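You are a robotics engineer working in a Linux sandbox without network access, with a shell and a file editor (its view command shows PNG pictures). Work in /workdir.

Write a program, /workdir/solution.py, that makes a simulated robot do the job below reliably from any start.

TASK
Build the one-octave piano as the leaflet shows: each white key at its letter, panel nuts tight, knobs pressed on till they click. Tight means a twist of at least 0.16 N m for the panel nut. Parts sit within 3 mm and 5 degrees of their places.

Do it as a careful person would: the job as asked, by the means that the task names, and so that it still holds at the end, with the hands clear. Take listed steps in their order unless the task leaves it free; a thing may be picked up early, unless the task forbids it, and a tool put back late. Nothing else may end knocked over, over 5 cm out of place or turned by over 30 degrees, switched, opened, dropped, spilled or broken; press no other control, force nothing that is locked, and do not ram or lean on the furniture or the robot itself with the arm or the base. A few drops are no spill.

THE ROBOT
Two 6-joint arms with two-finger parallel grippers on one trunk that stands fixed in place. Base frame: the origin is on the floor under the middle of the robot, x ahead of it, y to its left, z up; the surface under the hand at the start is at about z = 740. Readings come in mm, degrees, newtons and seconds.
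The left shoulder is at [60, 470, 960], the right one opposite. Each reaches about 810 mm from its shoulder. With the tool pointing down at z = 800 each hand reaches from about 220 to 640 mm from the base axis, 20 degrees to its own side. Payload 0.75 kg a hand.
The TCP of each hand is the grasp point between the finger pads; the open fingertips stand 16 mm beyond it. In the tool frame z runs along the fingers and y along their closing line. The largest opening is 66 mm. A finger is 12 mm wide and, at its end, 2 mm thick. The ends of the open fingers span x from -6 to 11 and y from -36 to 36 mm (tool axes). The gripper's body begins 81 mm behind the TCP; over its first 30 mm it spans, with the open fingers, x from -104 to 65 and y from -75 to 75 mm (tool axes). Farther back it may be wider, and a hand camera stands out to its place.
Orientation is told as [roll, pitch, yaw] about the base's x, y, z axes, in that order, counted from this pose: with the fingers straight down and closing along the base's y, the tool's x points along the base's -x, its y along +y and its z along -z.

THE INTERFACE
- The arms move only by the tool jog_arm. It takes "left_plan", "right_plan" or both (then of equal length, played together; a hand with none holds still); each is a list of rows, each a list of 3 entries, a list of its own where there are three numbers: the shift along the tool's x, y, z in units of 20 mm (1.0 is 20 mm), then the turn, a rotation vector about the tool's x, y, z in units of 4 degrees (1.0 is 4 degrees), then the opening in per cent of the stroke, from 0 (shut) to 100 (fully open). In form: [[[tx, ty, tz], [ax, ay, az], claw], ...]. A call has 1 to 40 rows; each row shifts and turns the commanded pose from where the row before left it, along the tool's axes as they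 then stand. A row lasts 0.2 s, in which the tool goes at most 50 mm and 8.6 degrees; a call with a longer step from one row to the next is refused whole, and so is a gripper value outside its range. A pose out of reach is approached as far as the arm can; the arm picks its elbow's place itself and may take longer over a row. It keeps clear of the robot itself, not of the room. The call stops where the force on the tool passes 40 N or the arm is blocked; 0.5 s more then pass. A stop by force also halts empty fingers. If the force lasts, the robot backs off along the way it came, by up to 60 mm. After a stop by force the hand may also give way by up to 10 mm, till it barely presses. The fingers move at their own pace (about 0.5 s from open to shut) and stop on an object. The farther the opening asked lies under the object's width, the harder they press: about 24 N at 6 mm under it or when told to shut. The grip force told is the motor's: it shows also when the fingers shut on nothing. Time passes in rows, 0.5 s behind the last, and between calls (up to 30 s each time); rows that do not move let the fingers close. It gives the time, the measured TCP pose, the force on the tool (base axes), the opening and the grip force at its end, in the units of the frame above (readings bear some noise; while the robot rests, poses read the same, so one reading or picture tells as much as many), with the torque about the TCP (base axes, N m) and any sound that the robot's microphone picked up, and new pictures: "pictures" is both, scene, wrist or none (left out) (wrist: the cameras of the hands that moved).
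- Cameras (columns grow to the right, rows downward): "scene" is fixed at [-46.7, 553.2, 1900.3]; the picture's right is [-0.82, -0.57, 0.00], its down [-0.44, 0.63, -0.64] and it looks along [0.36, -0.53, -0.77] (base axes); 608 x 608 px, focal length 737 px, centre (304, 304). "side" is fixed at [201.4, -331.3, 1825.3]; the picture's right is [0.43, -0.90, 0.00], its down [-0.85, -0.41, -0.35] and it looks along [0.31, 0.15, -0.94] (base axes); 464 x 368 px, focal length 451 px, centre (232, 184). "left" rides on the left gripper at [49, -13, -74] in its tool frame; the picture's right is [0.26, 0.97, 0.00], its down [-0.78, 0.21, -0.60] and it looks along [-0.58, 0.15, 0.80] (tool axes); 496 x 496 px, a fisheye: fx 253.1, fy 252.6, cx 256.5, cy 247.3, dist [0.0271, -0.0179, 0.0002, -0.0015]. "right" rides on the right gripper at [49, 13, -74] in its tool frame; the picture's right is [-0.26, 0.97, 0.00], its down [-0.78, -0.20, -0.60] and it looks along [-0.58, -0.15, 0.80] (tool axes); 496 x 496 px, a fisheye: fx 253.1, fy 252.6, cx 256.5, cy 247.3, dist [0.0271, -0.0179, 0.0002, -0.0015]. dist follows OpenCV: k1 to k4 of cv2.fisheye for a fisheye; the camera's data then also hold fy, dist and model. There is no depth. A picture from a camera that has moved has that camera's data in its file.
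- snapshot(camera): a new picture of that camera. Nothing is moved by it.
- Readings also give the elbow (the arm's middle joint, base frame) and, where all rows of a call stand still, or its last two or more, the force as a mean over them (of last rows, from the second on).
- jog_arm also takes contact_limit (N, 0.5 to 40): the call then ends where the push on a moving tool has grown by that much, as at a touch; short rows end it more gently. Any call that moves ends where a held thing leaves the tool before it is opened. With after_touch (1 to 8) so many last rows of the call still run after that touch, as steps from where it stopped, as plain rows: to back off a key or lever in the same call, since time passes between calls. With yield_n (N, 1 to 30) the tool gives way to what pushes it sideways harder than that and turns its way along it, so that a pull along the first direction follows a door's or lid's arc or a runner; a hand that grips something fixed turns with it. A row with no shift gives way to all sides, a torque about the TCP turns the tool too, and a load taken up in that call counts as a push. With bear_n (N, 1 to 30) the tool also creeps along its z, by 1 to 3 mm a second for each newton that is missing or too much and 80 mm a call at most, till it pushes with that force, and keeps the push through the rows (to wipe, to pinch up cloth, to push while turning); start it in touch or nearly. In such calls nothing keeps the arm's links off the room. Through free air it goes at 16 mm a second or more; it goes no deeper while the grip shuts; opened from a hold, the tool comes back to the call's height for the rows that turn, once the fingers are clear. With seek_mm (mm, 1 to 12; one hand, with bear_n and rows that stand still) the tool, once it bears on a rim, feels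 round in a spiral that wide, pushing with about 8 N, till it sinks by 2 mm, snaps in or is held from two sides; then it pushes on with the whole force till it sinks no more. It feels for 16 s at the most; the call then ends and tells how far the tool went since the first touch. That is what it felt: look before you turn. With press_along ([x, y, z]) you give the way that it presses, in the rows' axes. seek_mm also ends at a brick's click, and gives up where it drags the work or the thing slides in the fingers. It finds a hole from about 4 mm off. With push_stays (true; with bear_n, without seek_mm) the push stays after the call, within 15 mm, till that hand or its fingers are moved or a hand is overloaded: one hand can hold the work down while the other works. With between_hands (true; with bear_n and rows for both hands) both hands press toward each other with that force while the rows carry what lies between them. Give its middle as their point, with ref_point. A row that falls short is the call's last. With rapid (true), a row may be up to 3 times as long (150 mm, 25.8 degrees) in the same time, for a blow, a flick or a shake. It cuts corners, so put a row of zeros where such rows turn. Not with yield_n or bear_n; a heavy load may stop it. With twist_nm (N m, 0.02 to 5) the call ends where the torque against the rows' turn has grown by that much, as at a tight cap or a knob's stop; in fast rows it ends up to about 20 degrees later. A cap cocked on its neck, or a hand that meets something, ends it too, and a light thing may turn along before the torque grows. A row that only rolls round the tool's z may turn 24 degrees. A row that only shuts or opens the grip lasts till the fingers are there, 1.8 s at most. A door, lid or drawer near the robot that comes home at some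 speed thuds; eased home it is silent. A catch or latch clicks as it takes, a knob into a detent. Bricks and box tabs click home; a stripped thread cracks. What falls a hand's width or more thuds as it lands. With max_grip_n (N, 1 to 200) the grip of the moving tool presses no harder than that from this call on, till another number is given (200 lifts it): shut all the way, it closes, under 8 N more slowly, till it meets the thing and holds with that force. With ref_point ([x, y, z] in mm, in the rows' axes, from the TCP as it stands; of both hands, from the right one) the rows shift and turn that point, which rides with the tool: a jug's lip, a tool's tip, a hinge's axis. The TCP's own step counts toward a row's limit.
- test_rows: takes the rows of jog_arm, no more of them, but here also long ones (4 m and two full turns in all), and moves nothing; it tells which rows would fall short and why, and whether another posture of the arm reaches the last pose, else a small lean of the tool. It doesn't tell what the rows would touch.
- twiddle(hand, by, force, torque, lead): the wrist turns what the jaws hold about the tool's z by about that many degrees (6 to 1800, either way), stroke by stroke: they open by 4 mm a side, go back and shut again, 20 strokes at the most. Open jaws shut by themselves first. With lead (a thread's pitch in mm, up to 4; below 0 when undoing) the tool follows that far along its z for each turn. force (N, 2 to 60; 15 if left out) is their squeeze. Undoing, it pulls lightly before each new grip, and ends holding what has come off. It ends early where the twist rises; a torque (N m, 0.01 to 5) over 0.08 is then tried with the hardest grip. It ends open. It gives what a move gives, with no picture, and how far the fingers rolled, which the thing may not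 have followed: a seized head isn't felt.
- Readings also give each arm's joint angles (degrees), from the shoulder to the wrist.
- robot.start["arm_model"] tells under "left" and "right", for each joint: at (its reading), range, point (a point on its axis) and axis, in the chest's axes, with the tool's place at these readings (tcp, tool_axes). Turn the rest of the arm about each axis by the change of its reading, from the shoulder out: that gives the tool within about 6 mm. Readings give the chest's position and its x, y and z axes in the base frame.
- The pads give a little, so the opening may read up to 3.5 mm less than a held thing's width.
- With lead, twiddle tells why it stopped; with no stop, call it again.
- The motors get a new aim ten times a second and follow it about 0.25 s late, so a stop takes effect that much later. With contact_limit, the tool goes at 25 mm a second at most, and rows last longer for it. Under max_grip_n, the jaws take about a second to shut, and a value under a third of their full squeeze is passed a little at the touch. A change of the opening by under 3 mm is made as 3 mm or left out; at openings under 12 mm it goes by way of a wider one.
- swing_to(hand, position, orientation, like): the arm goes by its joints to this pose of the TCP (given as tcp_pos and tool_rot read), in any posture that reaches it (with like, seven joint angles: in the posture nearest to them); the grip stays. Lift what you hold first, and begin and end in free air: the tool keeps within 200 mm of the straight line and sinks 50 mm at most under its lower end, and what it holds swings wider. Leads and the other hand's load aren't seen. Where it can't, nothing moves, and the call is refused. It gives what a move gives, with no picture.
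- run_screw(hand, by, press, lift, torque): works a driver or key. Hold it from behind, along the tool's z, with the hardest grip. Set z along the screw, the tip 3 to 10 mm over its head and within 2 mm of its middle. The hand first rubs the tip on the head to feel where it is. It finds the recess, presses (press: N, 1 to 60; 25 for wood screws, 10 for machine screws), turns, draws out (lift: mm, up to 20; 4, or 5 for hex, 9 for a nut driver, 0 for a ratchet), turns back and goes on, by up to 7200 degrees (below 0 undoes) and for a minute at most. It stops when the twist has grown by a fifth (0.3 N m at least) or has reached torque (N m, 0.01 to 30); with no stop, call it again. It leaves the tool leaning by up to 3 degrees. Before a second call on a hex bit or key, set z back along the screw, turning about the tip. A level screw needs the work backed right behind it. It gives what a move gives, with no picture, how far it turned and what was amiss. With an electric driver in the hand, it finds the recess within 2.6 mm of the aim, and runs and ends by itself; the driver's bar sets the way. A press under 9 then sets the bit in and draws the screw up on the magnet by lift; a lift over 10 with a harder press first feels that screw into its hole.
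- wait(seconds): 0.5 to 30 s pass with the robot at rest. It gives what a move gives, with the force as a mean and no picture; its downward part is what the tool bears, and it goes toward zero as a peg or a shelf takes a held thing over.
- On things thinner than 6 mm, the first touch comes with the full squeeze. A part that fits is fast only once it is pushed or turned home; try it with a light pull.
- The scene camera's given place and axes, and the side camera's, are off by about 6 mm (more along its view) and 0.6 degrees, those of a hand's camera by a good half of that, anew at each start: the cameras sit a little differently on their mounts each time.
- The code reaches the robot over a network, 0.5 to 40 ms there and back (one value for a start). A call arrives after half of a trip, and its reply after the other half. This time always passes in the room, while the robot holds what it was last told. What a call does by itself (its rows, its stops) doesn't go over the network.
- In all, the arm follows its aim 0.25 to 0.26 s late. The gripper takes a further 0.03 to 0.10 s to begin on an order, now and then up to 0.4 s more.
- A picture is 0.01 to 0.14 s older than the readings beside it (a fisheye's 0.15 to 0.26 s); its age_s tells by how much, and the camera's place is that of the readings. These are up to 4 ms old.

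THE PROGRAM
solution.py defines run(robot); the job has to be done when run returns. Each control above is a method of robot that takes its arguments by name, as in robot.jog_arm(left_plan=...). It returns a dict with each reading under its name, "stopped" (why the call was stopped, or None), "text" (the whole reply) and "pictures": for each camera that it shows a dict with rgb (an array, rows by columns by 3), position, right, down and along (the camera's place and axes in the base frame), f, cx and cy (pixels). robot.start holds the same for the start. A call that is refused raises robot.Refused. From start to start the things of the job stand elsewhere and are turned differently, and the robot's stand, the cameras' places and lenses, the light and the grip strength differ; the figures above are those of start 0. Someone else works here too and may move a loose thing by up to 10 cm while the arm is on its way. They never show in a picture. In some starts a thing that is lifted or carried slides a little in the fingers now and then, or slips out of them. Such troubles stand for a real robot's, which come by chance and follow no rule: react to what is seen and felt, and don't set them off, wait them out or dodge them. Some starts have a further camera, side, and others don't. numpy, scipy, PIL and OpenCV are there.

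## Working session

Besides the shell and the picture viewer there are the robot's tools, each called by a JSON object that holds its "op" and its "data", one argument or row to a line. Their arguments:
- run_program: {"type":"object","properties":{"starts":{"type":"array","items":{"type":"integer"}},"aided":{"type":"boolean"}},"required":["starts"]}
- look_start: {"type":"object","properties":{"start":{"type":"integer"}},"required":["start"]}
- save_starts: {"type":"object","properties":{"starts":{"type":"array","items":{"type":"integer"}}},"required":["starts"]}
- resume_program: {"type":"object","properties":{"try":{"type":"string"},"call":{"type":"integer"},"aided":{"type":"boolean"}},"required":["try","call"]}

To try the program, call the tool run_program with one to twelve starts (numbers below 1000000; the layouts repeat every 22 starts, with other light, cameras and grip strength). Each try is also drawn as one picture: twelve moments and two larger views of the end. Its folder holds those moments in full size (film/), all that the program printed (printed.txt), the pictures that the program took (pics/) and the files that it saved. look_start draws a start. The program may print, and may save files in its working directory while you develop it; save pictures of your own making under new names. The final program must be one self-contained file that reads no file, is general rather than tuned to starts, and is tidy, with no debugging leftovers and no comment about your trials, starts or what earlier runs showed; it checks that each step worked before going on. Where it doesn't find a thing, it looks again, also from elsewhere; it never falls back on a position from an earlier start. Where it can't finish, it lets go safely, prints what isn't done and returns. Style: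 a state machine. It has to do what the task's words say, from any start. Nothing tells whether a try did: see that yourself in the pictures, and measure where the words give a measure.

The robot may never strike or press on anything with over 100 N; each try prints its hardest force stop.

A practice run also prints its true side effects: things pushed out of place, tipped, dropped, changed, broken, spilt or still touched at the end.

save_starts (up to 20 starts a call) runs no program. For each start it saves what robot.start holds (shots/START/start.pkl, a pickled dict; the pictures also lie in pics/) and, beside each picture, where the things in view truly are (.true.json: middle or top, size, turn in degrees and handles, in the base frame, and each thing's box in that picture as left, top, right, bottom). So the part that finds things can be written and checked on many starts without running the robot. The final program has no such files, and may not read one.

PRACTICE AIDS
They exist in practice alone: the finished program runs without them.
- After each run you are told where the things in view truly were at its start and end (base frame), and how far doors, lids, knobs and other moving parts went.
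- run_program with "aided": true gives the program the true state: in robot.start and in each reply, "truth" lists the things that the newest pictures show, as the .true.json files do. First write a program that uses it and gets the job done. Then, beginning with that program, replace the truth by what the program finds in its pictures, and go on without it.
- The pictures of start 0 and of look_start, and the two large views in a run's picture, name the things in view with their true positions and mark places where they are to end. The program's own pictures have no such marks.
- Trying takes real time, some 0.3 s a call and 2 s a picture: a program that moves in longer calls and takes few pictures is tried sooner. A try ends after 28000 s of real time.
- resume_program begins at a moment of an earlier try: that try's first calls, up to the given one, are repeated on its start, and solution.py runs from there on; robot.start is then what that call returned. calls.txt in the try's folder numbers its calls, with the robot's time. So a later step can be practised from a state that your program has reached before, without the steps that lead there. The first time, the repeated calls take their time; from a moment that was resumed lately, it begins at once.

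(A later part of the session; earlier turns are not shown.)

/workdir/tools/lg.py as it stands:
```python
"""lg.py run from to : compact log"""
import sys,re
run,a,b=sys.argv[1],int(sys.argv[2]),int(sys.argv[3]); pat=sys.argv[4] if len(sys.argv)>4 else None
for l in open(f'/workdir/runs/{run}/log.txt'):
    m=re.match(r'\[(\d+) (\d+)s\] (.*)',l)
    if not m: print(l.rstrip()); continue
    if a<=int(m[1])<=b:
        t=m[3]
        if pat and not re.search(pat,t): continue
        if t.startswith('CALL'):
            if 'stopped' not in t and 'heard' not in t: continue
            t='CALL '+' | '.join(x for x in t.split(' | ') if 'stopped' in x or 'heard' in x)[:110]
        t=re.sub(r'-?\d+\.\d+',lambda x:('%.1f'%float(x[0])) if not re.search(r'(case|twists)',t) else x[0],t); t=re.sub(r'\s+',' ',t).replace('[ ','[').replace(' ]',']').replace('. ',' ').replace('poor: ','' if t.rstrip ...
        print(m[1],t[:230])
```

```bash
cd /workdir; python tools/lg.py 040_start30 922 945
```

```text
922 RECOVER red knob 
924 look 0924_194 r 0.1s jump 0.2 case 0.54/46 
924 TRACK red knob 
925 look 0925_195 r 0.0s jump 0.7 case 0.00/0 
928 look 0928_196 r 0.0s jump 0.1 case 0.50/18 
929 look 0929_197 r 0.2s jump 0.7 case 0.59/614 
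929  located 1.4 (array([406.6 , -614.9, 742.4]), 4.3, -64.7)
930 look 0930_198 r 0.0s jump 0.0 case 0.00/0 
931 look 0931_199 r 0.0s jump 0.0 case 0.00/0 
932 look 0932_200 r 0.2s jump 0.4 case 0.55/642 
932  located 1.3 (array([407.7, -616.2, 741.0]), 3.1, 118.9)
932 CLEAR red knob 
933 look 0933_201 r 0.0s jump 0.6 case 0.00/0 red knob 0.63/27 
933 CLEAR red knob 
936 look 0936_202 r 0.0s jump 0.3 case 0.00/0 red knob 0.61/1 
936 CLEAR red knob 
937 look 0937_203 r 0.2s jump 0.7 case 0.59/552 red knob 0.50/30 
937 CLEAR red knob 
937 FINISH red knob 
940 end; real 103 s, cpu 16 s
```

```bash
cd /workdir; cat lib/60_plan.py
```

```text
# ---------------------------------------------------------------- grips, ways and free room

JOINT_MARGIN = np.array([5, 1.2, 5, 5, 4, 5])
EASY_REACH, TRUNK_X = 572.0, 252.0
HOVER, RELEASE, ELBOW_ROOM, SWAY, TUG_STEPS = 42.0, 4.0, 40.0, 0.08, 12
FALLEN, KEY_ROLLS, ROUND_ROLLS = 30.0, (0, 8, 15, 90, 135, 142, 180), (0, 10, 20, 90, 98, 106, 180)
KEY_SKEWS = [(yaw, 0) for yaw in (-30, -15, 15, 30)], [*itertools.product((-30, -15, 0, 15, 30), (-15, 15))]
BOARD_SKEWS = [(0, -6), (0, 6)], [(0, -11), (0, 11)]
Grip = namedtuple('Grip', 'tool held width span cost final')
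Leg = namedtuple('Leg', 'side grip opening spot')
Tug = namedtuple('Tug', 'grip opening poses')


def pinches(x, y, z, headings, width, cost, final=True, leans=range(-30, 46, 5)):
    """Grips with the fingertips at one place of a part, the camera toward each heading, at every lean toward it."""
    found = []
    for heading, lean in itertools.product(headings, leans):
        tool = shift(x, y, z + 5 * abs(math.sin(math.radians(lean)))) @ turn(2, heading) @ turn(1, lean) @ turn(0, 180) @ shift(*-TIP)
        found.append(Grip(tool, tool, width, width, cost + (lean / 16) ** 2, final and abs(lean) < 26))
    return found


@functools.cache
def grips(part):
    found = []
    if part.kind == 'white':
        x, width = float(part.shape.boxes[-5, 0].mean()), float(np.ptp(part.shape.boxes[-5, 0]))
        for y, z, heading in itertools.product((-12, 3, 16, 27), (3, 7), (-90, 90)):
            found += pinches(x, y, z, [heading], width, ((y - 10) / 16) ** 2 + z / 4 + 2 * (heading > 0))
        found += pinches(0, -45, 3, (-90, 90), 22.6, 5, False) + pinches(x, 50, 3, (-90, 90), width, 3, False)
        found += pinches(tail_x(part), 44.7, 14.5, (0, 180), 13, 3.5)
    elif part.kind == 'black':
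        for y, heading in itertools.product((-25, -12, 0), (-90, 90)):
            found += pinches(0, y, 14.5, [heading], 10.7, ((y - 8) / 16) ** 2 + 1.5 * (heading > 0))
        for y in (-30, 8, 32):
            found += pinches(0, y, 3, (-90, 90), 11.7, ((y - 8) / 20) ** 2, False)
        found += pinches(0, 24.7, 14.5, (0, 180), 13, 4, False)
    elif part.kind == 'board':
        for x in (-45, -30, -15, 0, 15, 30, 45):
            found += pinches(x, 8.9, 3, (0, 180), 12.4, (x / 22) ** 2)
    elif part.kind == 'panel':
        for x in (-25, 0, 25):
            found += pinches(x, 0, 1.2, (0, 180), 58, (x / 20) ** 2)
    elif part.kind == 'case':
        leans = (-20, -10, 0, 10, 20)
        for side in (-1, 1):
            for x in (25, 75):
                found += pinches(side * x, -79.9, 13.2, (0, 180), 4.2, 1, leans=leans) + pinches(side * x, 79, 38, (0, 180), 6, 1, leans=(-5, 0, 5))
            for y, z in ((-68, 15), (-25, 15), (33, 37), (70, 37)):
                found += pinches(side * 107.5, y, z, (-90, 90), 21, 0, leans=leans)
            found += pinches(side * STUD_X, STUD_Y, 57.5, (0, 90, 180, 270), 5, 5, leans=(0,))
    else:
        found = pinches(0, 0, 4, range(0, 360, 30), 2 * float(part.shape.hi[0]), 0, False)
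        found = [g._replace(final=True, tool=g.tool @ shift(TIP[0]), held=g.held @ shift(TIP[0])) if g.cost == 0 else g for g in found]
    return found


@functools.cache
def turning_grips(part):
    """Grips that shut along a part's y axis, at every slant: leaning the hand then rolls the part."""
    if part.shape.round:
        slants = [shift(*part.shape.middle) @ turn(1, lean) @ turn(2, heading) @ turn(0, 180) @ shift(z=3.5) @ shift(*-TIP)
                  for lean in range(0, 181, 4) for heading in (0, 180)]
        return [Grip(turn(2, spin) @ T, T, *[2 * float(part.shape.hi[0])] * 2, 0, False) for T in slants for spin in range(0, 360, 30)]
    x, y = part.shape.boxes[-1, :2].mean(1)
    return [g._replace(cost=0) for g in pinches(x, y, 14.5, (0, 180), 13, 0, False, range(-57, 58, 3))]


@functools.cache
def fallen_grips(part):
    """Grips across a key, nut or knob that lies on its side or back."""
    found, shape = [], part.shape
    for roll, y in itertools.product((90, 180, 270), [0] if shape.round else (-40, -25, -8, 12, 27)):
        boxes = np.c_[shape.lo, shape.hi][None] if shape.round else shape.boxes[np.abs(shape.boxes[:, 1] - y).sum(1) < np.ptp(shape.boxes[:, 1], axis=1) + 8]
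        (x0, _, z0), (x1, _, z1) = np.sort(apply(turn(1, roll), [boxes[:, :, 0].min(0), boxes[:, :, 1].max(0)]), 0)
        found += [g._replace(tool=turn(1, -roll) @ g.tool, held=turn(1, -roll) @ g.held)
                  for g in pinches((x0 + x1) / 2, y, max(z0 + 3, (z0 + z1) / 2 - 4.5), (-90, 90), round(x1 - x0, 1), 1 + (y / 25) ** 2, False)]
    return found


def grips_on(thing):
    fallen = thing.tumbled and thing.part not in (BOARD, PANEL)
    return grips(thing.part) + (fallen_grips(thing.part) + turning_grips(thing.part) if fallen else [])


def lying(shape, roll):
    """The pose in which a shape, rolled about its y axis, touches the plane z = 0."""
    return raised(turn(1, roll), -apply(turn(1, roll), shape.edges[:, :3])[:, 2].min())


def way_out(tool, up=NORMALS[5]):
    """The direction along the pads that comes nearest to up."""
    way = up - (up @ tool[:3, 1]) * tool[:3, 1]
    return way / (norm(way) + 1e-9)


def backed(tool, distance):
    return shift(*distance * way_out(tool)) @ tool


def skewed(grip, yaw, roll, up):
    """A grip that comes in askew, for the sake of reach; the part swings into line as the fingers shut."""
    tip, a, b, out = apply(grip.tool, TIP), math.radians(abs(yaw)), math.radians(abs(roll)), way_out(grip.tool, up)
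    span = round(grip.width / math.cos(a) + 22 * math.tan(a) + 16 * b)
    swing = twist(np.r_[0, 0, 0, yaw * out]) @ twist(np.r_[0, 0, 0, roll * np.cross(grip.tool[:3, 1], out)])
    tool = shift(*tip + (span / 2 + 5) * b * out) @ swing @ shift(*-tip) @ grip.tool
    return grip._replace(tool=tool, span=span, cost=grip.cost + (yaw / 11) ** 2 + (roll / 5) ** 2)


@functools.cache
def hand_points(gap, sway=0.0):
    """Points on the skin of the fingers, the camera, the gripper's body and the wrist; sway widens the fingers toward their roots."""
    points = [(x, side * (gap / 2 + y), 16 - back) for back in (0, 3, 6, 9, 13, 18, 25, 35, 46) for side in (-1, 1)
              for x in np.linspace(-1.3 - (0.36 + sway) * back, 8.7 + (0.21 + sway) * back, 5) for y in (0, 1.8 + (0.42 + sway) * back)]
    wide = 27 + 61 * sway
    points += itertools.product((-wide, 0, wide), (-gap / 2 - wide, -gap / 2, gap / 2, gap / 2 + wide), (-45,))
    points += itertools.product((35, 65), (-30, 0, 30), (-66,))
    points += itertools.product(np.linspace(-104, 65, 7), np.linspace(-75, 75, 7), (-81,))
    points += itertools.product((-104, 65), (-75, 75), (-111,))
    points += itertools.product((-60, 60), (-60, 60), (-HAND - 30,))
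    return np.array(points)


BALL = 25.0
BODY_BALLS = np.array([*itertools.product(np.linspace(-84, 45, 7), np.linspace(-55, 55, 6), [-101]), (0, 0, -65), (0, 0, -150), (0, 0, -190)])


def gap_between(thing, solids):
    return clearance(apply(thing.pose, skin(thing.shape))[None], solids, ELBOW_ROOM)[0]


class Planner:
    """Chooses grips, ways and places that the arms reach and that touch nothing; it shuns poses that a hand has failed to get to."""

    def __init__(self, world):
        self.world, self.sway, self.failures = world, SWAY, []

    def clearance(self, X, without=(), up_to=20.0):
        return clearance(X, self.world.obstacles(without), up_to)

    def strain(self, side, tools):
        """A cost for nearing the trunk or the ends of the joints at these poses and above them; infinite beyond."""
        q = self.world.hands[side].readings_for(np.stack([tools, raised(tools, HOVER)]))
        room = (np.minimum(q - JOINT_LOW, JOINT_HIGH - q) / JOINT_MARGIN - 1).min((0, 2))
        room = np.minimum(room, (tools[:, 0, 3] - HAND * tools[:, 0, 2] - TRUNK_X) / 12)
        return np.where(room > 0, 3 * np.exp(-np.abs(room) / 1.8), np.inf)

    def rate(self, side, choices, pose, play, without=()):
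        """The cost of having each grip, opened by play, on a part at this pose, or one grip at each pose; infinite where it cannot be."""
        tools = pose @ np.array([g.tool for g in choices])
        cost = self.strain(side, tools)
        for failed in self.failures:
            cost += 12 * np.exp(-(((tools - failed)[:, :3] / (0.35, 0.35, 0.35, 35)) ** 2).sum((1, 2)))
        k = np.flatnonzero(np.isfinite(cost))
        if len(k):
            points = np.array([hand_points(min(choices[i].span + play, Arm.FULL_GAP), self.sway * (play > RELEASE)) for i in k % len(choices)])
            X = spread_out(tools[k], points)
            room = np.minimum(self.clearance(X, without, 6.0), 1.5 * ((X[..., 2] - 0.06 * (TIP[2] - points[..., 2])).min(1) - TABLE_Z))
            room = np.minimum(room, self.clearance(spread_out(tools[k], BODY_BALLS), without, BALL + 6) - BALL)
            cost[k] += np.where(room > 0.2, 1.5 * np.exp(-np.abs(room) / 1.5), np.inf)
        return cost

    def pick_costs(self, side, thing, choices, without=()):
        """The cost of each grip on a thing where it lies, and the opening to come down with."""
        plays = np.array([12.0, 8.0, 5.0])
        costs = np.array([self.rate(side, choices, thing.pose, play, without) + (12 - play) / 4 for play in plays])
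        return costs.min(0), np.array([g.span for g in choices]) + plays[costs.argmin(0)]

    def seat_costs(self, thing, choices, seat, drops=np.array([3.0, 0.0])):
        """The cost of each grip for fitting a part, and how high above its seat it has to be let go."""
        costs = np.array([self.rate('right', choices, raised(self.world.case.pose @ seat, drop), RELEASE, [thing]) + drop / 2 for drop in drops])
        return costs.min(0), drops[costs.argmin(0)]

    def fitting(self, thing, grip):
        """The seat of a held part, turned as suits wrist and camera if the part is round, and the height to let go at."""
        options, grip = [], grip._replace(tool=inv(thing.local), span=grip.width)
        for yaw in range(0, 360, 15) if thing.shape.round else [0]:
            seat = thing.part.seat @ turn(2, yaw)
            cost, drop = self.seat_costs(thing, [grip], seat, np.array([4.5, 3.0, 1.5, 0.0]))
            hand = self.world.hands['right']
            roll = hand.readings_for(self.world.case.pose @ seat @ grip.tool)[5]
            cost += (roll / 110) ** 4 + max(roll, 0) / 40 * (thing.part.kind == 'nut') + norm((seat @ grip.tool @ hand.mount)[:2, 3]) / 30
            options.append((cost[0], seat, drop[0]))
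        return min(options, key=first)[1:]

    def turning_grip(self, nut):
        """The grip on a nut that leaves the wrist the most room to turn it."""
        finals = [g for g in grips(nut.part) if g.final]
        return min(finals, key=lambda g: abs(self.world.hands['right'].readings_for(nut.pose @ g.tool)[5] + 110))

    def handiest(self, part):
        """The thing to serve as this part: of loose ones that are alike, a tumbled one or else the easiest to take."""
        def trouble(thing):
            choices = grips(thing.part)
            return min((self.pick_costs(side, thing, choices)[0] + [g.cost + 8 * (side == 'left' or not g.final) for g in choices]).min()
                       for side in SHOULDER)

        thing = self.world.thing(part)
        alike = [t for t in self.world.loose() if t.part.kind == part.kind]
        if part.kind in ('black', 'nut') and thing.parent is None and alike:
            best = min(alike, key=lambda t: (not t.tumbled, trouble(t)))
            thing.part, best.part = best.part, part
        return self.world.thing(part)

    def leg(self, thing):
        """The next move of a part: straight to its seat, or to a spot on the table from where it can go there."""
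        if tilt_of(thing.pose) > FALLEN:
            return self.righting(thing, self.picks(thing, 300))
        finals = [g for g in grips(thing.part) if g.final]
        at_seat = self.seat_costs(thing, finals, thing.part.seat)[0] + [g.cost for g in finals]
        if thing.shape.round:
            at_seat[:] = at_seat.min()
        if not np.isfinite(at_seat).any():
            return None
        costs, openings = self.pick_costs('right', thing, finals)
        k = np.argmin(costs + at_seat)
        direct = Leg('right', finals[k], openings[k], None) if np.isfinite(costs[k] + at_seat[k]) else None
        if costs[k] + at_seat[k] < at_seat.min() + 6:
            return direct
        cost, ferry = self.ferry(thing, self.picks(thing), finals, at_seat)
        return ferry if cost + 3 < costs[k] + at_seat[k] else direct

    def aside(self, thing, picks, reserved=()):
        """A leg that ends on the table, away from the reserved shapes; None if there is none."""
        finals = [g for g in grips(thing.part) if g.final]
        return self.ferry(thing, picks, finals, np.array([g.cost for g in finals]), reserved)[1]

    def righting(self, thing, picks):
        """A leg that turns a fallen part as far toward upright as the room for the hand allows; None if there is none."""
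        part = thing.part
        for roll in [0] if part in (BOARD, PANEL) else ROUND_ROLLS if part.shape.round else KEY_ROLLS:
            options = []
            for sign in {roll / (roll or 1), -roll / (roll or 1)}:
                lay, rest = lying(part.shape, sign * roll), lying(part.shape, sign * 90 * min(roll // 60, 1))
                usable = sorted(((cost + (tilt_of(lay @ grip.held @ DOWN) / 20) ** 2, side, grip, opening) for cost, side, grip, opening in picks
                                 if apply(lay @ grip.held, hand_points(grip.width + 10))[:, 2].min() > 0.3), key=first)[:12]
                if not usable:
                    continue
                spots, crowded = self.spots(thing, (), lay)
                onward = [g for g in grips(part) if g.final and g.cost < 3] if roll < 60 else turning_grips(part)
                onward = sorted(onward, key=lambda g: max(tilt_of(T @ g.tool @ DOWN) for T in (rest, np.eye(4))))[:4]
                after = np.min([self.rate('right', [g], spots @ inv(lay) @ rest, 10, [thing]) for g in onward], 0).clip(0, 25) + crowded
                for cost, side, grip, opening in usable:
                    total = cost + self.rate(side, [grip._replace(tool=grip.held, span=grip.width)], spots, 10, [thing]) + after
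                    total += norm(spots[:, :2, 3] - thing.pose[:2, 3]) / 100 + norm(spots[:, :3, 1] - thing.pose[:3, 1])
                    options += [(total[i], Leg(side, grip, opening, spots[i])) for i in np.argsort(total)[:1] if np.isfinite(total[i])]
            if options:
                return min(options, key=first)[1]
        return None

    def spots(self, thing, reserved, lay=np.eye(4)):
        """Free places on the table, with a cost for a near neighbour."""
        yaws = [0] if thing.shape.round and not thing.tumbled else range(0, 360, 20)
        poses = np.array([on_table(x, y, yaw) for x in range(290, 620, 25) for y in range(-500, 260, 25) for yaw in yaws]) @ lay
        X = spread_out(poses, thing.shape.edges[::8, :3])
        fit = (X[:, :, 0].min(1) > self.world.front) & (clearance(X, reserved, ELBOW_ROOM + 1) > ELBOW_ROOM)
        room = self.clearance(X[fit], [thing], 25.0)
        return poses[fit][room > 9], (25 - room[room > 9]) / 8

    def ferry(self, thing, picks, finals, at_seat, reserved=()):
        """The cheapest way, by one of these picks, to a spot where a final grip can be had: its cost and its leg."""
        spots, crowded = self.spots(thing, reserved)
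        after = np.array([self.strain('right', spots @ finals[k].tool) + at_seat[k] for k in np.argsort(at_seat)[:12]]).min(0)
        after = np.where(np.isfinite(after), after, 30 + norm(spots[:, :2, 3] - SHOULDER['right'][:2]) / 20) + crowded
        after += norm(spots[:, :2, 3] - thing.pose[:2, 3]) / 300
        options = []
        for cost, side, grip, opening in picks:
            total = cost / 2 + self.strain(side, spots @ grip.held) + after
            options += [(total[i], Leg(side, grip, opening, spots[i])) for i in np.argsort(total)[:10]]
        best = np.inf, None
        for cost, leg in sorted(options, key=first)[:40]:
            cost += self.rate(leg.side, [leg.grip._replace(tool=leg.grip.held, span=leg.grip.width)], leg.spot, 10, [thing])[0]
            best = min(best, (cost, leg), key=first)
        return best

    def picks(self, thing, count=10):
        """The best ways for either hand to take a thing, skewed ones only if need be: cost, side, grip and opening."""
        options, plain, up = [], grips_on(thing), thing.pose[2, :3]
        board = thing.part is BOARD and thing.tumbled
        for skews in ([], *(BOARD_SKEWS if board else KEY_SKEWS if thing.part.kind in ('white', 'black') else ())):
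            choices = [skewed(g, *skew, up) for skew in skews for g in plain if (board or not g.final) and g.tool[:3, 2] @ up < -0.5]
            choices = choices if skews else plain
            for side in SHOULDER if choices else ():
                costs, openings = self.pick_costs(side, thing, choices)
                costs += [g.cost + thing.tumbled * 10 * (1 + g.held[:3, 2] @ up) for g in choices]
                options += [(costs[k], side, choices[k], openings[k]) for k in np.argsort(costs)[:count] if np.isfinite(costs[k])]
            if any(option[0] < 14 for option in options):
                break
        return options

    def stretch(self, case_poses, parts):
        """How far the farthest of these seats lies from the right shoulder."""
        seats = spread_out(case_poses, np.array([part.seat[:3, 3] for part in parts]))
        return norm(seats[..., :2] - self.world.hands['right'].stand[:2, 3] - SHOULDER['right'][:2]).max(1)

    def tugs(self, without=()):
        """All ways to slide the case by one of its walls, each with its cost."""
        case, choices = self.world.case, grips(CASE)
        costs, openings = self.pick_costs('right', case, choices, without)
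        costs += [g.cost for g in choices]
        places = {tuple(apply(choices[k].tool, TIP)[:2].round()): k for k in np.argsort(-costs) if np.isfinite(costs[k])}
        rim, inside = np.vstack([CASE.shape.edges[::3, :3] * (1, 1, 0) + (0, 0, z) for z in (1, 18)]), [*self.world.family(case), *without]
        rim = rim[(np.abs(rim[:, :2]) > CASE.shape.hi[:2] - 1).any(1)]
        margin = min(9.0, self.clearance(apply(case.pose, rim)[None], inside)[0] - 0.5)
        for (place, k), heading in itertools.product(places.items(), range(0, 360, 15)):
            poses = self.slide(case.pose, np.array(place), heading)
            turned = np.abs([yaw_of(inv(self.world.case_at_first) @ T) for T in poses])
            free = (self.clearance(spread_out(poses, rim), inside, 10.0) > margin) & np.isfinite(self.strain('right', poses @ choices[k].tool))
            for n in np.flatnonzero(np.logical_and.accumulate(free & (turned < 22)))[2:]:
                yield 0.6 * n + 0.3 * turned[n] + 2 * costs[k], Tug(choices[k], openings[k], poses[:n + 1])

    def pull(self, parts, without=()):
        """The best tug for bringing these seats nearer; None if there is no room."""
        def far(pose):
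            return max(self.stretch(pose[None], parts)[0], EASY_REACH)

        options = sorted(((cost + far(tug.poses[-1]), tug) for cost, tug in self.tugs(without)), key=first)
        return next((tug for cost, tug in options[:120] if cost < far(self.world.case.pose) - 6 and (without or self.leaves_room(tug))), None)

    def make_room(self, thing):
        """A tug after which a thing that lies on the case or close to it can be taken; None if there is none."""
        if self.world.rides(thing):
            return self.pull(LEAFLET, [thing])
        options = sorted((o for o in self.tugs() if gap_between(thing, [(CASE.shape, o[1].poses[-1])]) > 30), key=first)
        return next((tug for _, tug in options[:120] if self.can_take(thing, tug.poses[-1]) and self.leaves_room(tug)), None)

    def can_take(self, thing, case_pose):
        """True if a hand could get at a thing, were the case at this pose."""
        case, before = self.world.case, self.world.case.local
        case.local = case_pose
        costs = [self.rate(side, grips_on(thing), thing.pose, 10).min() for side in SHOULDER]
        case.local = before
        return np.isfinite(costs).any()

    def leaves_room(self, tug):
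        """True if a tug, even one that goes a little too far, leaves the parts next to the case to be taken."""
        ends = [poses[-1] @ inv(poses[-2]) @ poses[-1] for poses in (tug.poses, tug.poses[:TUG_STEPS])]
        return all(self.can_take(t, T) or not self.can_take(t, self.world.case.pose)
                   for t, T in itertools.product(self.world.loose(), ends) if gap_between(t, [(CASE.shape, T)]) < ELBOW_ROOM)

    def clearing(self, thing, parts):
        """A part that keeps the hands from this thing, or the case from the arm, and a leg that takes it away; None if there is none."""
        movable = [t for t in self.world.loose() if t.part is not PANEL]
        if self.picks(thing):
            tug = self.pull(parts, movable)
            reserved = [(CASE.shape, T) for T in tug.poses[::-3]] if tug else []
        else:
            reserved, movable = [(thing.shape, thing.pose)], [t for t in movable if t is not thing]
        for other in sorted(movable, key=lambda t: gap_between(t, reserved)):
            leg = self.aside(other, self.picks(other), reserved) if gap_between(other, reserved) < 0.7 * ELBOW_ROOM else None
            if leg:
                return other, leg
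        return None

    @staticmethod
    def slide(pose, place, heading, step=6.0, gyration=150.0):
        """The poses of the case while one place of it is pulled along a straight line."""
        poses, way = [], step * turn(2, heading)[:3, 0]
        for _ in range(28):
            v = way @ pose[:3, :3]
            angle = math.degrees((place[0] * v[1] - place[1] * v[0]) / (gyration ** 2 + place @ place))
            pose = shift(*way) @ pose @ shift(*place) @ turn(2, angle) @ shift(*-place)
            poses.append(pose)
        return np.array(poses)

    def within_reach(self, side, tool):
        """The pose, drawn toward the shoulder if the arm is too short for it."""
        inward = np.r_[(SHOULDER[side] - tool[:3, 3])[:2], 0]
        poses = np.array([shift(*(d * inward / norm(inward))) @ tool for d in range(0, 400, 2)])
        return poses[np.argmax(self.world.hands[side].readings_for(poses)[:, 2] > JOINT_LOW[2] + 1)]

    def dodge(self, X):
        """The least shift that keeps these points off the wall and the leaflet."""
        dodge = np.zeros(3)
        for shape, step in ((WALL, (0, 4, 0)), (LEAFLET_STAND, (-4, 0, 0))):
            while clearance((X + dodge).reshape(1, -1, 3), [f for f in self.world.fixtures.items() if f[0] is shape], 10.0) < 8:
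                dodge += step
        return shift(*dodge)

    def viewpoint(self, side, place, yaw, height):
        """A pose from which to look down, as near to this place as the arm, the trunk and the room allow."""
        tool = self.within_reach(side, shift(max(place[0], TRUNK_X + 20), place[1], TABLE_Z + height) @ turn(2, yaw) @ DOWN)
        return self.dodge(apply(tool, hand_points(Arm.FULL_GAP))) @ tool

    def hover(self, side, tool, gap):
        """A pose over a grip from which to look at it."""
        poses = np.array([self.within_reach(side, raised(tool, HOVER + more)) for more in range(0, 60, 8)])
        free = self.clearance(spread_out(poses, hand_points(gap)), [WALL, LEAFLET_STAND]) > 9
        return poses[np.argmax(free) if free.any() else -1]

    def way(self, side, goal, gap, held=None):
        """Goals for going up, across at the lowest safe height, and down to a pose."""
        start, points = self.world.hands[side].pose, hand_points(gap)
        if held:
            points = np.vstack([points, apply(held.local, skin(held.shape))])
        lowest = [apply(T, points)[:, 2].min() - TABLE_Z for T in (start, goal)]
        for height in range(40, 150, 8):
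            ends = [self.within_reach(side, raised(T, max(0, height - low))) for T, low in zip((start, goal), lowest)]
            X = spread_out(np.array([ends[0], *line(side, *ends, 10)]), points)
            if self.clearance(X[:, X[..., 2].min(0) < TABLE_Z + 90], [held, WALL, LEAFLET_STAND]).min() > 12 and X[..., 2].min() > TABLE_Z + 33:
                break
        dodge = self.dodge(X)
        return [ends[0], *[self.within_reach(side, dodge @ T) for T in ends if dodge[:3, 3].any()], ends[1], goal]
```

```bash
cd /workdir; cat lib/70_job.py
```

```text
# ---------------------------------------------------------------- the job

State = enum.Enum('State', 'SURVEY CHOOSE FIND TRACK CLEAR PULL PICK SET_DOWN FIT RETAKE SCREW TIGHTEN PRESS CHECK RECOVER FINISH')
PARK = dict(left=shift(300, 400, 950) @ DOWN, right=shift(330, -400, 950) @ DOWN)
VIEWPOINTS = dict(right=((380, -170), (490, -200), (540, -340), (560, -480), (370, -480), (290, -340), (280, -150)),
                  left=((380, 70), (490, 110), (590, 210), (450, 250), (310, 230), (280, 60)))
ANCHORS = dict(right=(((550, -160), 10), ((550, -160), 50), ((450, -170), 0), ((560, -260), 30), ((500, -100), -30), ((380, -170), 0)),
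               left=(((440, 20), -50), ((440, 20), -90), ((520, 100), -80), ((350, -20), -25), ((440, 20), -20), ((350, -20), -70)))
CIRCLINGS = (((-60, 0, 60), 120, 0.8), ((-90, 0, 90), 95, 1.15))
FINGERTIPS = TIP + [(-25, 0, 0), (25, 0, 0)]
NUDGED = np.array([0.7, 0.7, 0, 0, 0, 0.3])
HEAD_SWING = 0.9
SIDESTEPS = ((0, 0), (0, 0), (-0.6, 0.2), (0.6, 0.2), (0, -0.6), (0, 0.8), (-1.1, 0), (1.1, 0))
STROKE, THREAD_PITCH, THREAD_LENGTH, TIGHT = 130.0, 1.0, 6.5, 0.185


class Job:
    """The state machine.  Each state is a method that does one step, checks it and names the next state."""

    def __init__(self, robot):
        self.world = World({side: inverse(side, Arm.reading(robot.start, side)) for side in SHOULDER})
        self.arms = {side: Arm(robot, self.world, side) for side in SHOULDER}
        self.planner = Planner(self.world)
        self.todo, self.fast, self.state = list(LEAFLET), set(), State.SURVEY
        self.arm = self.thing = self.leg = self.tug = self.seat = None
        self.count = Counter()

    def step(self):
        try:
            self.state = getattr(self, self.state.name.lower())()
        except Trouble as trouble:
            print(f'{self.todo[0].name if self.todo else "end"}: {trouble}')
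            self.trace('TROUBLE', trouble)
            self.state = State.RECOVER

    # ---- helpers

    @property
    def held(self):
        return self.thing if self.thing is not None and self.arm is not None and self.thing.parent is self.arm.hand else None

    @property
    def on_post(self):
        """True if the part is a nut or knob that is on its stud or shaft."""
        off = self.socket_offsets()[0]
        return self.thing.shape.round and self.thing.parent is self.world.case and norm(off[:2]) < 3 and off[2] < self.thing.part.meets[0] - 2

    def spent(self, what, limit):
        """Count one more attempt for the present part; True if that is one too many."""
        self.count[what] += 1
        return self.count[what] > limit

    def use(self, side):
        """Take this arm into use, with the other one out of its way."""
        if self.arm is not None and self.arm.side != side:
            self.travel(PARK[self.arm.side])
        self.arm = self.arms[side]
        return self.arm

    def travel(self, goal, picture=False):
        arm = self.arm
        way = self.planner.way(arm.side, goal, arm.opening if self.held is None else arm.gap, self.held)
        if not arm.aim_known or arm.rows_sent > 150:
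            arm.move(way[0], step=10, free=False)
            arm.regain_aim()
        arm.move(*way, picture=picture)
        if not arm.aim_known:
            arm.regain_aim()
            arm.move(goal, picture=picture)
        if norm(arm.miss(goal)) > 15:
            raise Trouble(f'the {arm.side} hand did not get where it was sent')

    def look(self, focus=None):
        view = View(self.arm.picture())
        view.hide_hand(self.arm.hand.mount, self.arm.gap)
        if self.held:
            self.world.loosen(self.held, 0.1 * SLIDING, inv(self.held.local) @ shift(*TIP))
        self.world.look(self.arm.hand, view, focus)
        return Shot(view, self.arm.hand.camera)

    def look_from(self, side, place, yaw, height, focus=None):
        self.use(side).opening = Arm.FULL_GAP
        self.travel(self.planner.viewpoint(side, place, yaw, height), picture=True)
        return self.look(focus)

    def look_at(self, thing, yaw, height):
        """Look at the place of a thing with the nearer hand."""
        place = (thing.pose[:3, 3] - 0.4 * height * turn(2, yaw)[:3, 0])[:2]
        side = 'right' if thing.parent or norm(place - SHOULDER['right'][:2]) < max(640, norm(place - SHOULDER['left'][:2])) else 'left'
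        return self.look_from(side, place, yaw, height, thing if thing.found else None)

    def look_over(self, thing, grip):
        """Look at a thing from above its grip; True if it is as planned."""
        arm, planned, part = self.arm, thing.pose, thing.part
        arm.opening = Arm.FULL_GAP
        self.travel(self.planner.hover(arm.side, planned @ grip.tool, arm.opening), picture=True)
        self.look(thing)
        if thing.parent is None and thing.agreement < 0.4 and not self.spent('doubt', 1):
            self.world.lose(thing)
        return thing.found and thing.part is part and norm(apply(thing.pose, skin(part.shape)) - apply(planned, skin(part.shape))).max() < 12

    def come_down(self, thing, grip, opening):
        """Put the open fingers round a thing and shut them."""
        arm, goal = self.arm, thing.pose @ grip.tool
        arm.opening, above = opening, arm.rocked(backed(goal, 25), -3)
        arm.move(frame(above[:3, :3], (*above[:2, 3], arm.pose[2, 3] - 4)), above, step=8)
        for tolerance in (1.5, 2.2, 3.0):
            for notches, height in ((-2, 15), (-1, 6), (0, 0)):
                arm.step_to(arm.rocked(backed(goal, height), notches))
            self.trace('down', arm.miss(goal) @ goal[:3, :3])
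            if norm(arm.miss(goal, FINGERTIPS)).max() < tolerance:
                return self.shut(grip)
            arm.move(above, step=8, free=False)
        self.planner.failures.append(goal)
        raise Trouble(f'the fingers did not get down round the {thing.part.name}')

    def shut(self, grip):
        self.arm.set_opening(0)
        if not grip.width - 4.5 < self.arm.gap < grip.span + 2.5:
            raise Trouble(f'the fingers shut to {self.arm.gap:.1f} mm')

    def let_go(self, parent, play):
        """Open the fingers a little and leave the held part where it is."""
        self.world.attach(self.held, parent)
        self.arm.set_opening(self.leg.grip.width + play)
        self.arm.move(backed(self.arm.pose, 14), step=4, free=False)

    def over_seat(self, height):
        """The tool's pose that has the held part at this height over its seat, a white key's head swung clear of its neighbour."""
        thing, part = self.thing, self.thing.part
        swing = turn(2, HEAD_SWING * np.clip((height - 7) / 4, 0, 1) * (part.kind == 'white'))
        pose = self.world.case.pose @ raised(self.seat, height) @ shift(*part.sockets[0]) @ swing @ shift(*-part.sockets[0])
        return self.arm.rocked(pose @ inv(thing.local), min(0, (part.meets.max() - height) / 5), apply(thing.local, part.sockets.mean(0)))

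    def socket_offsets(self):
        """How far each socket of the part is from its place, in the case's axes."""
        part = self.thing.part
        return apply(inv(self.world.case.pose @ part.seat) @ self.thing.pose, part.sockets) - part.sockets

    def ease_down(self, start, end):
        """Lower the held part in small steps and look; True if its sockets have come along."""
        heights = np.linspace(start, end, int((start - end) / 1.6) + 2)[1:]
        for height in heights:
            self.arm.follow([self.over_seat(height)], picture=height == heights[-1], free=False)
            self.trace(height)
        self.look(self.thing)
        self.trace('sockets', self.socket_offsets().ravel())
        return (self.socket_offsets()[:, 2] < np.maximum(self.thing.part.meets - 2, end + 2)).all()

    def on_axis(self, height, sigma):
        """Note that the nut or knob is on its post, at about this height."""
        case = self.world.case
        self.world.put(self.thing, case.pose @ raised(self.thing.part.seat, height), (0.2, 0.2, sigma, 0.3, 0.3, 0), case)

    def coaxial(self, height, roll):
        """The tool's pose that has the fingers' ends on the post's axis, this high over the seat, at this angle of the last joint."""
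        tool = self.world.case.pose @ raised(self.thing.part.seat, height + TIP[2]) @ DOWN
        return tool @ turn(2, roll - self.arm.hand.readings_for(tool)[5])

    def take_nut(self, offset=np.eye(4)):
        """Shut the fingers on a nut that is on its stud."""
        nut, grip = self.thing, self.planner.turning_grip(self.thing)
        grip = grip._replace(tool=grip.tool @ offset)
        if not self.look_over(nut, grip):
            raise Trouble('it is not on its stud')
        self.come_down(nut, grip, grip.width + 10)

    def trace(self, *a):
        pass

    # ---- states

    def survey(self):
        """Learn where each camera sits and how each hand stands, and look over the table with both."""
        world = self.world
        for arm in self.arms.values():
            arm.regain_aim()
        self.arms['left'].move(PARK['left'])
        for side, places in VIEWPOINTS.items():
            arm, pictures = self.use(side), []
            for place in places[::-1]:
                arm.move(self.planner.viewpoint(side, place, 0, 190), step=30, picture=True)
                pictures.append(arm.picture())
            arm.hand.mount = calibrate_mount(pictures, forward(side, arm.hand.q), arm.gap)
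            for place, yaw in ANCHORS[side]:
                self.look_from(side, place, yaw, 190)
                if arm.hand.anchored:
                    break
            else:
                return State.FINISH
            shots = [self.look_from(side, p, 0, 190) for p in (*np.add(place, np.outer((0.25, 0.6), np.subtract(places[0], place))), *places)]
            if side == 'right':
                world.find_wall(shots[4:])
        self.seek([CASE, *LEAFLET], [(-60, 150)])
        return State.CHOOSE

    def seek(self, parts, outlooks):
        """Look for these parts round where they were last seen, then all over the table; True once all are found."""
        def missing():
            return [t for t in map(self.world.thing, parts) if not t.found]

        for thing, outlook in itertools.product([t for t in missing() if t.local is not None], outlooks):
            if not thing.found:
                self.look_at(thing, *outlook)
        sides = sorted(VIEWPOINTS, key=lambda side: side != self.arm.side)
        for outlook, side in itertools.product(outlooks, sides):
            for place in VIEWPOINTS[side]:
                if missing():
                    self.look_from(side, place, *outlook)
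        return not missing()

    def find(self):
        """Search for the case or the next part."""
        if not self.thing.tumbled and self.seek([CASE, self.todo[0]], [(0, 140), (-60, 150), (60, 170)]):
            return State.CHOOSE
        self.thing = self.world.thing(self.todo[0])
        return State.TRACK if self.seek([CASE], [(0, 140)]) else State.FINISH

    def track(self):
        """Find a part that has fallen, however it lies: from three sides round each place, and from nearer where it seems to be."""
        thing, world = self.thing, self.world
        places = [on_table(x + 50, y, 0) for side in VIEWPOINTS for x, y in VIEWPOINTS[side]]
        if thing.found:
            return State.CHOOSE
        if thing.local is not None:
            places = [thing.pose, *sorted(places, key=lambda T: norm((T - thing.pose)[:2, 3]))]
        thing.tumbled, sightings = True, []
        for pose in places:
            for yaws, height, least in CIRCLINGS:
                thing.local = pose
                score, pose = world.locate([self.look_at(thing, yaw, height) for yaw in yaws], thing)
                self.trace('located', score, None if pose is None else (pose[:3, 3], tilt_of(pose), yaw_of(pose)))
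                sightings.append((score, pose))
                if score < least:
                    break
                if least > 1 or (score > 1.5 and not thing.shape.round):
                    world.settle(self.arm.hand, thing, pose)
                    return State.CHOOSE
        score, pose = max(sightings, key=first)
        if score < 0.9:
            return State.FINISH
        world.settle(self.arm.hand, thing, pose)
        return State.CHOOSE

    def choose(self):
        """Decide what the next part needs: a search, a nearer case or a pick."""
        if not self.todo or self.spent('choice', 25):
            return State.FINISH
        part, world = self.todo[0], self.world
        self.thing = self.planner.handiest(part)
        if not (world.case.found and self.thing.found):
            return State.FIND
        world.note_fixtures()
        self.planner.sway = SWAY * (1 + 0.6 * (self.count['recovery'] % 4))
        excess = self.planner.stretch(world.case.pose[None], self.todo if part is PANEL else [part])[0] - EASY_REACH
        excess += 6 * (part is PANEL) - 38 * (part is BOARD)
        if (self.thing.parent is world.case and not self.on_post) or tilt_of(self.thing.pose) > FALLEN:
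            excess = 0
        self.tug = self.planner.pull(self.todo) if excess > 12 and not self.spent('pull', 8) else None
        if self.tug:
            return State.PULL
        if self.on_post:
            return State.RETAKE if part in NUTS else State.PRESS
        self.leg = self.planner.leg(self.thing)
        return State.PICK if self.leg and excess < (12 if part is PANEL else 45) else State.CLEAR

    def clear(self):
        """Move away what keeps the hands from the next part, or the case from the arm."""
        if not self.spent('clearing', 6):
            clearing = self.planner.clearing(self.thing, self.todo)
            if clearing:
                self.thing, self.leg = clearing
                return State.PICK
            self.tug = None if self.leg else self.planner.make_room(self.thing)
            if self.tug:
                return State.PULL
        if self.leg:
            return State.PICK
        if self.spent('second look', 3):
            return State.FINISH
        self.look_at(self.thing, 60 * self.count['second look'] - 120, 110)
        return State.CHOOSE

    def pull(self):
        """Slide the case by one of its walls."""
        arm, case = self.use('right'), self.world.case
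        grip, opening, poses = self.tug
        planned = case.pose
        if not self.look_over(case, grip):
            return State.CHOOSE
        self.come_down(case, grip, opening)
        start, tip = case.pose, apply(arm.pose, TIP)
        arm.move(*[start @ inv(planned) @ T @ grip.tool for T in poses[:TUG_STEPS]], step=7, free=False)
        arm.follow([frame((start @ inv(planned) @ poses[:TUG_STEPS][-1] @ grip.tool)[:3, :3], arm.pose[:3, 3])], free=False)
        moved = (apply(arm.pose, TIP) - tip) * (1, 1, 0)
        arm.set_opening(opening)
        if self.world.rides(self.thing):
            self.world.lose(self.thing)
        self.world.put(case, self.planner.slide(start, apply(grip.tool, TIP)[:2], yaw_of(frame(np.outer(moved, (1, 0, 0)))), norm(moved) / 28)[-1],
                       (5, 5, 0.05, 0.02, 0.02, 3))
        arm.move(raised(arm.pose, 20), step=6, free=False)
        self.look_from('right', case.pose[:2, 3] - (30, 20), 0, 130, case)
        return State.CHOOSE

    def pick(self):
        """Take the part."""
        arm, thing, grip = self.use(self.leg.side), self.thing, self.leg.grip
        if not self.look_over(thing, grip):
            return State.CHOOSE
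        if self.leg.spot is None and not thing.recognised and not self.spent('reading', 3):
            self.look_from(arm.side, apply(thing.pose, (0, -30, 0))[:2], 40 * self.count['reading'] - 80, 80, thing)
            return State.CHOOSE
        self.come_down(thing, grip, self.leg.opening)
        askew, thing.tumbled = grip.span != grip.width, tilt_of(thing.pose) > FALLEN
        seen = untwist(inv(arm.pose @ shift(*TIP)) @ thing.pose @ grip.tool @ shift(*TIP)) * (1, 0, 1, 0, 1, 0)
        self.world.put(thing, arm.pose @ shift(*TIP) @ twist(seen) @ shift(*-TIP) @ inv(grip.held), np.zeros(6), arm.hand)
        self.world.loosen(thing, GRIPPED * (5 if askew else 1), grip.held @ shift(*TIP))
        arm.move(raised(arm.pose, 10), step=4, free=False)
        return State.FIT if self.leg.spot is None else State.SET_DOWN

    def set_down(self):
        """Lay the held part on a free spot of the table."""
        arm, thing, spot = self.arm, self.thing, self.leg.spot
        self.travel(raised(spot, 32) @ inv(thing.local), picture=True)
        self.look(thing)
        for notches, height in ((-2.5, 20), (-1.5, 11), (-0.5, 4), (0, -0.5)):
            arm.step_to(arm.rocked(raised(spot, height) @ inv(thing.local), notches), free=height > 0)
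        if thing.pose[2, 3] > spot[2, 3] + 6:
            self.planner.failures.append(spot @ self.leg.grip.held)
            raise Trouble('it did not get down to the table')
        self.let_go(None, 9)
        if thing.tumbled:
            self.world.lose(thing)
            return State.TRACK
        self.world.put(thing, on_table(*thing.pose[:2, 3], yaw_of(thing.pose)), (1.5, 1.5, 0.05, 0.02, 0.02, 1.5))
        return State.CHOOSE

    def fit(self):
        """Line the held part up over its pins by sight and lower it onto them."""
        arm, thing, world = self.arm, self.thing, self.world
        part, meet = thing.part, thing.part.meets.max()
        seat = self.seat = self.planner.fitting(thing, self.leg.grip)[0]
        self.travel(self.over_seat(meet + 18), picture=True)
        planned = world.case.pose
        self.look(thing)
        arm.clicks = 0
        for sidestep in SIDESTEPS:
            if not world.case.found or norm(untwist(inv(planned) @ world.case.pose)) > 12:
                raise Trouble('the case is not where it was')
            if tilt_of(inv(self.leg.grip.held) @ inv(thing.local)) > (6 if thing.shape.round else 12):
                raise Trouble('it has slid in the fingers')
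            self.seat = shift(*sidestep) @ seat
            for height in (12, 7, 2, -2):
                arm.step_to(self.over_seat(meet + height), picture=height == 7, free=height > 0)
                self.trace(meet + height)
                if height == 7:
                    self.look(thing)
            world.loosen(world.case, NUDGED)
            if self.ease_down(meet - 2, meet - 5):
                if thing.shape.round:
                    return State.SCREW if part.kind == 'nut' else State.PRESS
                if self.ease_down(meet - 5, min(self.planner.fitting(thing, self.leg.grip)[1], meet - 6)):
                    self.let_go(world.case, RELEASE)
                    world.put(thing, world.case.pose @ part.seat, (0.6, 0.6, 0.6, 0.4, 0.6, 0.5), world.case)
                    return State.CHECK
            arm.move(self.over_seat(meet + 17), step=4, picture=True, free=False)
            world.loosen(world.case, NUDGED)
            self.look(thing)
        raise Trouble('it does not go onto its pins')

    def retake(self):
        """Take hold again of a nut that is on its stud but not tight."""
        self.take_nut()
        self.world.attach(self.thing, self.arm.hand)
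        return State.SCREW

    def screw(self):
        """Run the nut down its stud by one stroke of the wrist, or till the twist rises."""
        arm, nut = self.arm, self.thing
        if self.spent('stroke', 40):
            return State.FINISH
        if not self.held:
            arm.roll_to(-STROKE, 22, picture=True)
            self.look(nut)
            goal = self.coaxial(self.socket_offsets()[0, 2] + 4, -STROKE)
            self.trace('nut', self.socket_offsets()[0], 'miss', arm.miss(goal, (0, 0, 16)) @ goal[:3, :3])
            if not self.on_post or self.world.case.agreement < 0.25:
                raise Trouble('it is not where it was')
            for tolerance in (1.3, 1.7, 2.0, 2.3, 2.6):
                if norm(arm.miss(goal, (0, 0, TIP[2]))) < tolerance:
                    break
                for notches, height in ((-2, 9), (-1, 5), (0, 0)):
                    arm.step_to(arm.rocked(raised(goal, height), notches), free=height > 0)
                self.trace('   centred', arm.miss(goal, (0, 0, 16)) @ goal[:3, :3])
            else:
                raise Trouble('the fingers did not get down round it')
            self.shut(self.leg.grip)
        height, start = self.socket_offsets()[0, 2], arm.hand.q[5]
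        self.on_axis(height, 0.6)
        if height > THREAD_LENGTH - 1.2:
            arm.push(arm.pose, 7)
        runs = arm.roll_to(STROKE, 8, THREAD_PITCH, twist_nm=0.14)
        self.on_axis(max(0, height - THREAD_PITCH * (arm.hand.q[5] - start) / 360), 0.6)
        self.world.loosen(self.world.case, NUDGED)
        arm.push(arm.pose, 0)
        arm.set_opening(self.leg.grip.width + 24)
        return State.SCREW if runs else State.TIGHTEN

    def tighten(self):
        """Take the snug nut deep in the middle of the pads and turn it on in small steps, till the twist has twice read enough."""
        arm, twists = self.arm, [0.0, 0.0]
        if self.spent('tightening', 6):
            return State.FINISH
        arm.move(raised(arm.pose, 14), step=7, free=False)
        self.take_nut(shift(-TIP[0], 0, 1.2))
        while len(twists) < 26 and sorted(twists)[-2] < 1.25 * TIGHT:
            arm.roll_to(arm.hand.q[5] + 2.5, 1)
            twists.append(arm.torque)
        self.trace('twists', np.array(twists), arm.gap, arm.reply['right_grip_force'])
        if np.mean(sorted(twists)[-2:]) > TIGHT:
            self.fast.add(self.thing.part)
        arm.set_opening(self.leg.grip.width + 10)
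        self.world.loosen(self.world.case, NUDGED)
        return State.CHECK

    def press(self):
        """Push the knob down its shaft till it clicks: as it is held, or else with the fingertips on its top."""
        arm, knob, height = self.arm, self.thing, self.socket_offsets()[0, 2]
        if self.spent('press', 4):
            return State.FINISH
        if not self.held:
            arm.opening = 0
            top = self.coaxial(height + knob.shape.hi[2], arm.hand.q[5]) @ shift(-TIP[0])
            self.travel(arm.rocked(raised(top, 22), -3))
            for notches, above in ((-2, 13), (-1, 5), (0, 0)):
                arm.step_to(arm.rocked(raised(top, above), notches), free=above > 0)
        home = raised(arm.pose, -height)
        for force in range(6, 37, 3):
            if arm.clicks or arm.thrust > 34 or not arm.push(home, force):
                break
            self.trace('push', force, arm.reply['right_contact_force'], arm.miss(home))
        if arm.clicks:
            self.fast.add(knob.part)
        arm.push(arm.pose, 0)
        if self.held:
            self.let_go(self.world.case, 9)
        self.on_axis(0, 1.5)
        return State.CHECK

    def check(self):
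        """See from above that the part is in its seat; go on with it if it is not, or not fast."""
        arm, thing, world = self.arm, self.thing, self.world
        part, hand = thing.part, arm.pose
        arm.move(raised(hand, 14), step=7, free=False)
        arm.opening = Arm.FULL_GAP
        if self.count['view']:
            self.look_at(thing, 50 * self.count['view'] - 100, 130)
        else:
            arm.move(self.planner.hover(arm.side, frame(hand[:3, :3], (thing.pose @ self.leg.grip.held)[:3, 3]), arm.opening), picture=True)
            world.loosen(world.case, NUDGED)
            self.look(thing)
        off, slack = self.socket_offsets(), 4.8 if part.kind == 'black' else 2.8
        self.trace('seated', untwist(inv(part.seat) @ thing.local), '%.2f/%d' % (thing.agreement, thing.edges))
        if thing.agreement < 0.2:
            if not self.spent('view', 3):
                return State.CHECK
            world.lose(thing)
            return State.CHOOSE
        if self.on_post:
            if part.kind == 'nut' and off[0, 2] > 2:
                self.fast.discard(part)
            if part not in self.fast:
                return State.CHOOSE
        elif norm(off).max() > slack or tilt_of(thing.local) > 1.6 * slack:
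            return State.CHOOSE
        elif part.kind == 'black':
            world.put(thing, world.case.pose @ part.seat, (0.4, 0.4, 0.2, 0.2, 0.3, 0.3), world.case)
        self.todo.pop(0)
        self.count.clear()
        return State.CHOOSE

    def recover(self):
        """Get the hand free and see what has become of the part."""
        arm, thing, world = self.arm, self.thing, self.world
        if self.spent('recovery', 8):
            return State.FINISH
        world.loosen(world.case, 3 * NUDGED)
        if self.held and arm.gap < self.leg.grip.width - 4.5:
            world.lose(thing)
            thing.tumbled = True
        if not self.held:
            arm.set_opening(max(arm.opening, arm.gap + 5))
        arm.move(backed(arm.pose, 25), step=5, picture=True, free=False)
        self.look(self.held)
        if self.held:
            self.leg = (self.planner.righting if thing.tumbled else self.planner.aside)(thing, [(0, *self.leg[:3])]) or self.leg
            return State.FINISH if self.leg.spot is None else State.SET_DOWN
        if thing is not None and thing.tumbled:
            return State.TRACK
        return State.CHECK if thing is not None and thing.parent is world.case else State.CHOOSE

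    def finish(self):
        """Put down what is still held, and take the hands away."""
        if self.held and self.leg.spot is not None:
            with reported():
                self.set_down()
        if self.held:
            with reported():
                self.let_go(None, 9)
        for side in sorted(PARK, key=lambda side: side != self.arm.side):
            with reported():
                self.use(side)
                self.travel(PARK[side])
        print('Not done: ' + ', '.join(part.name for part in self.todo) if self.todo else 'The piano is built.')


def run(robot):
    job = Job(robot)
    while job.state:
        job.step()
```

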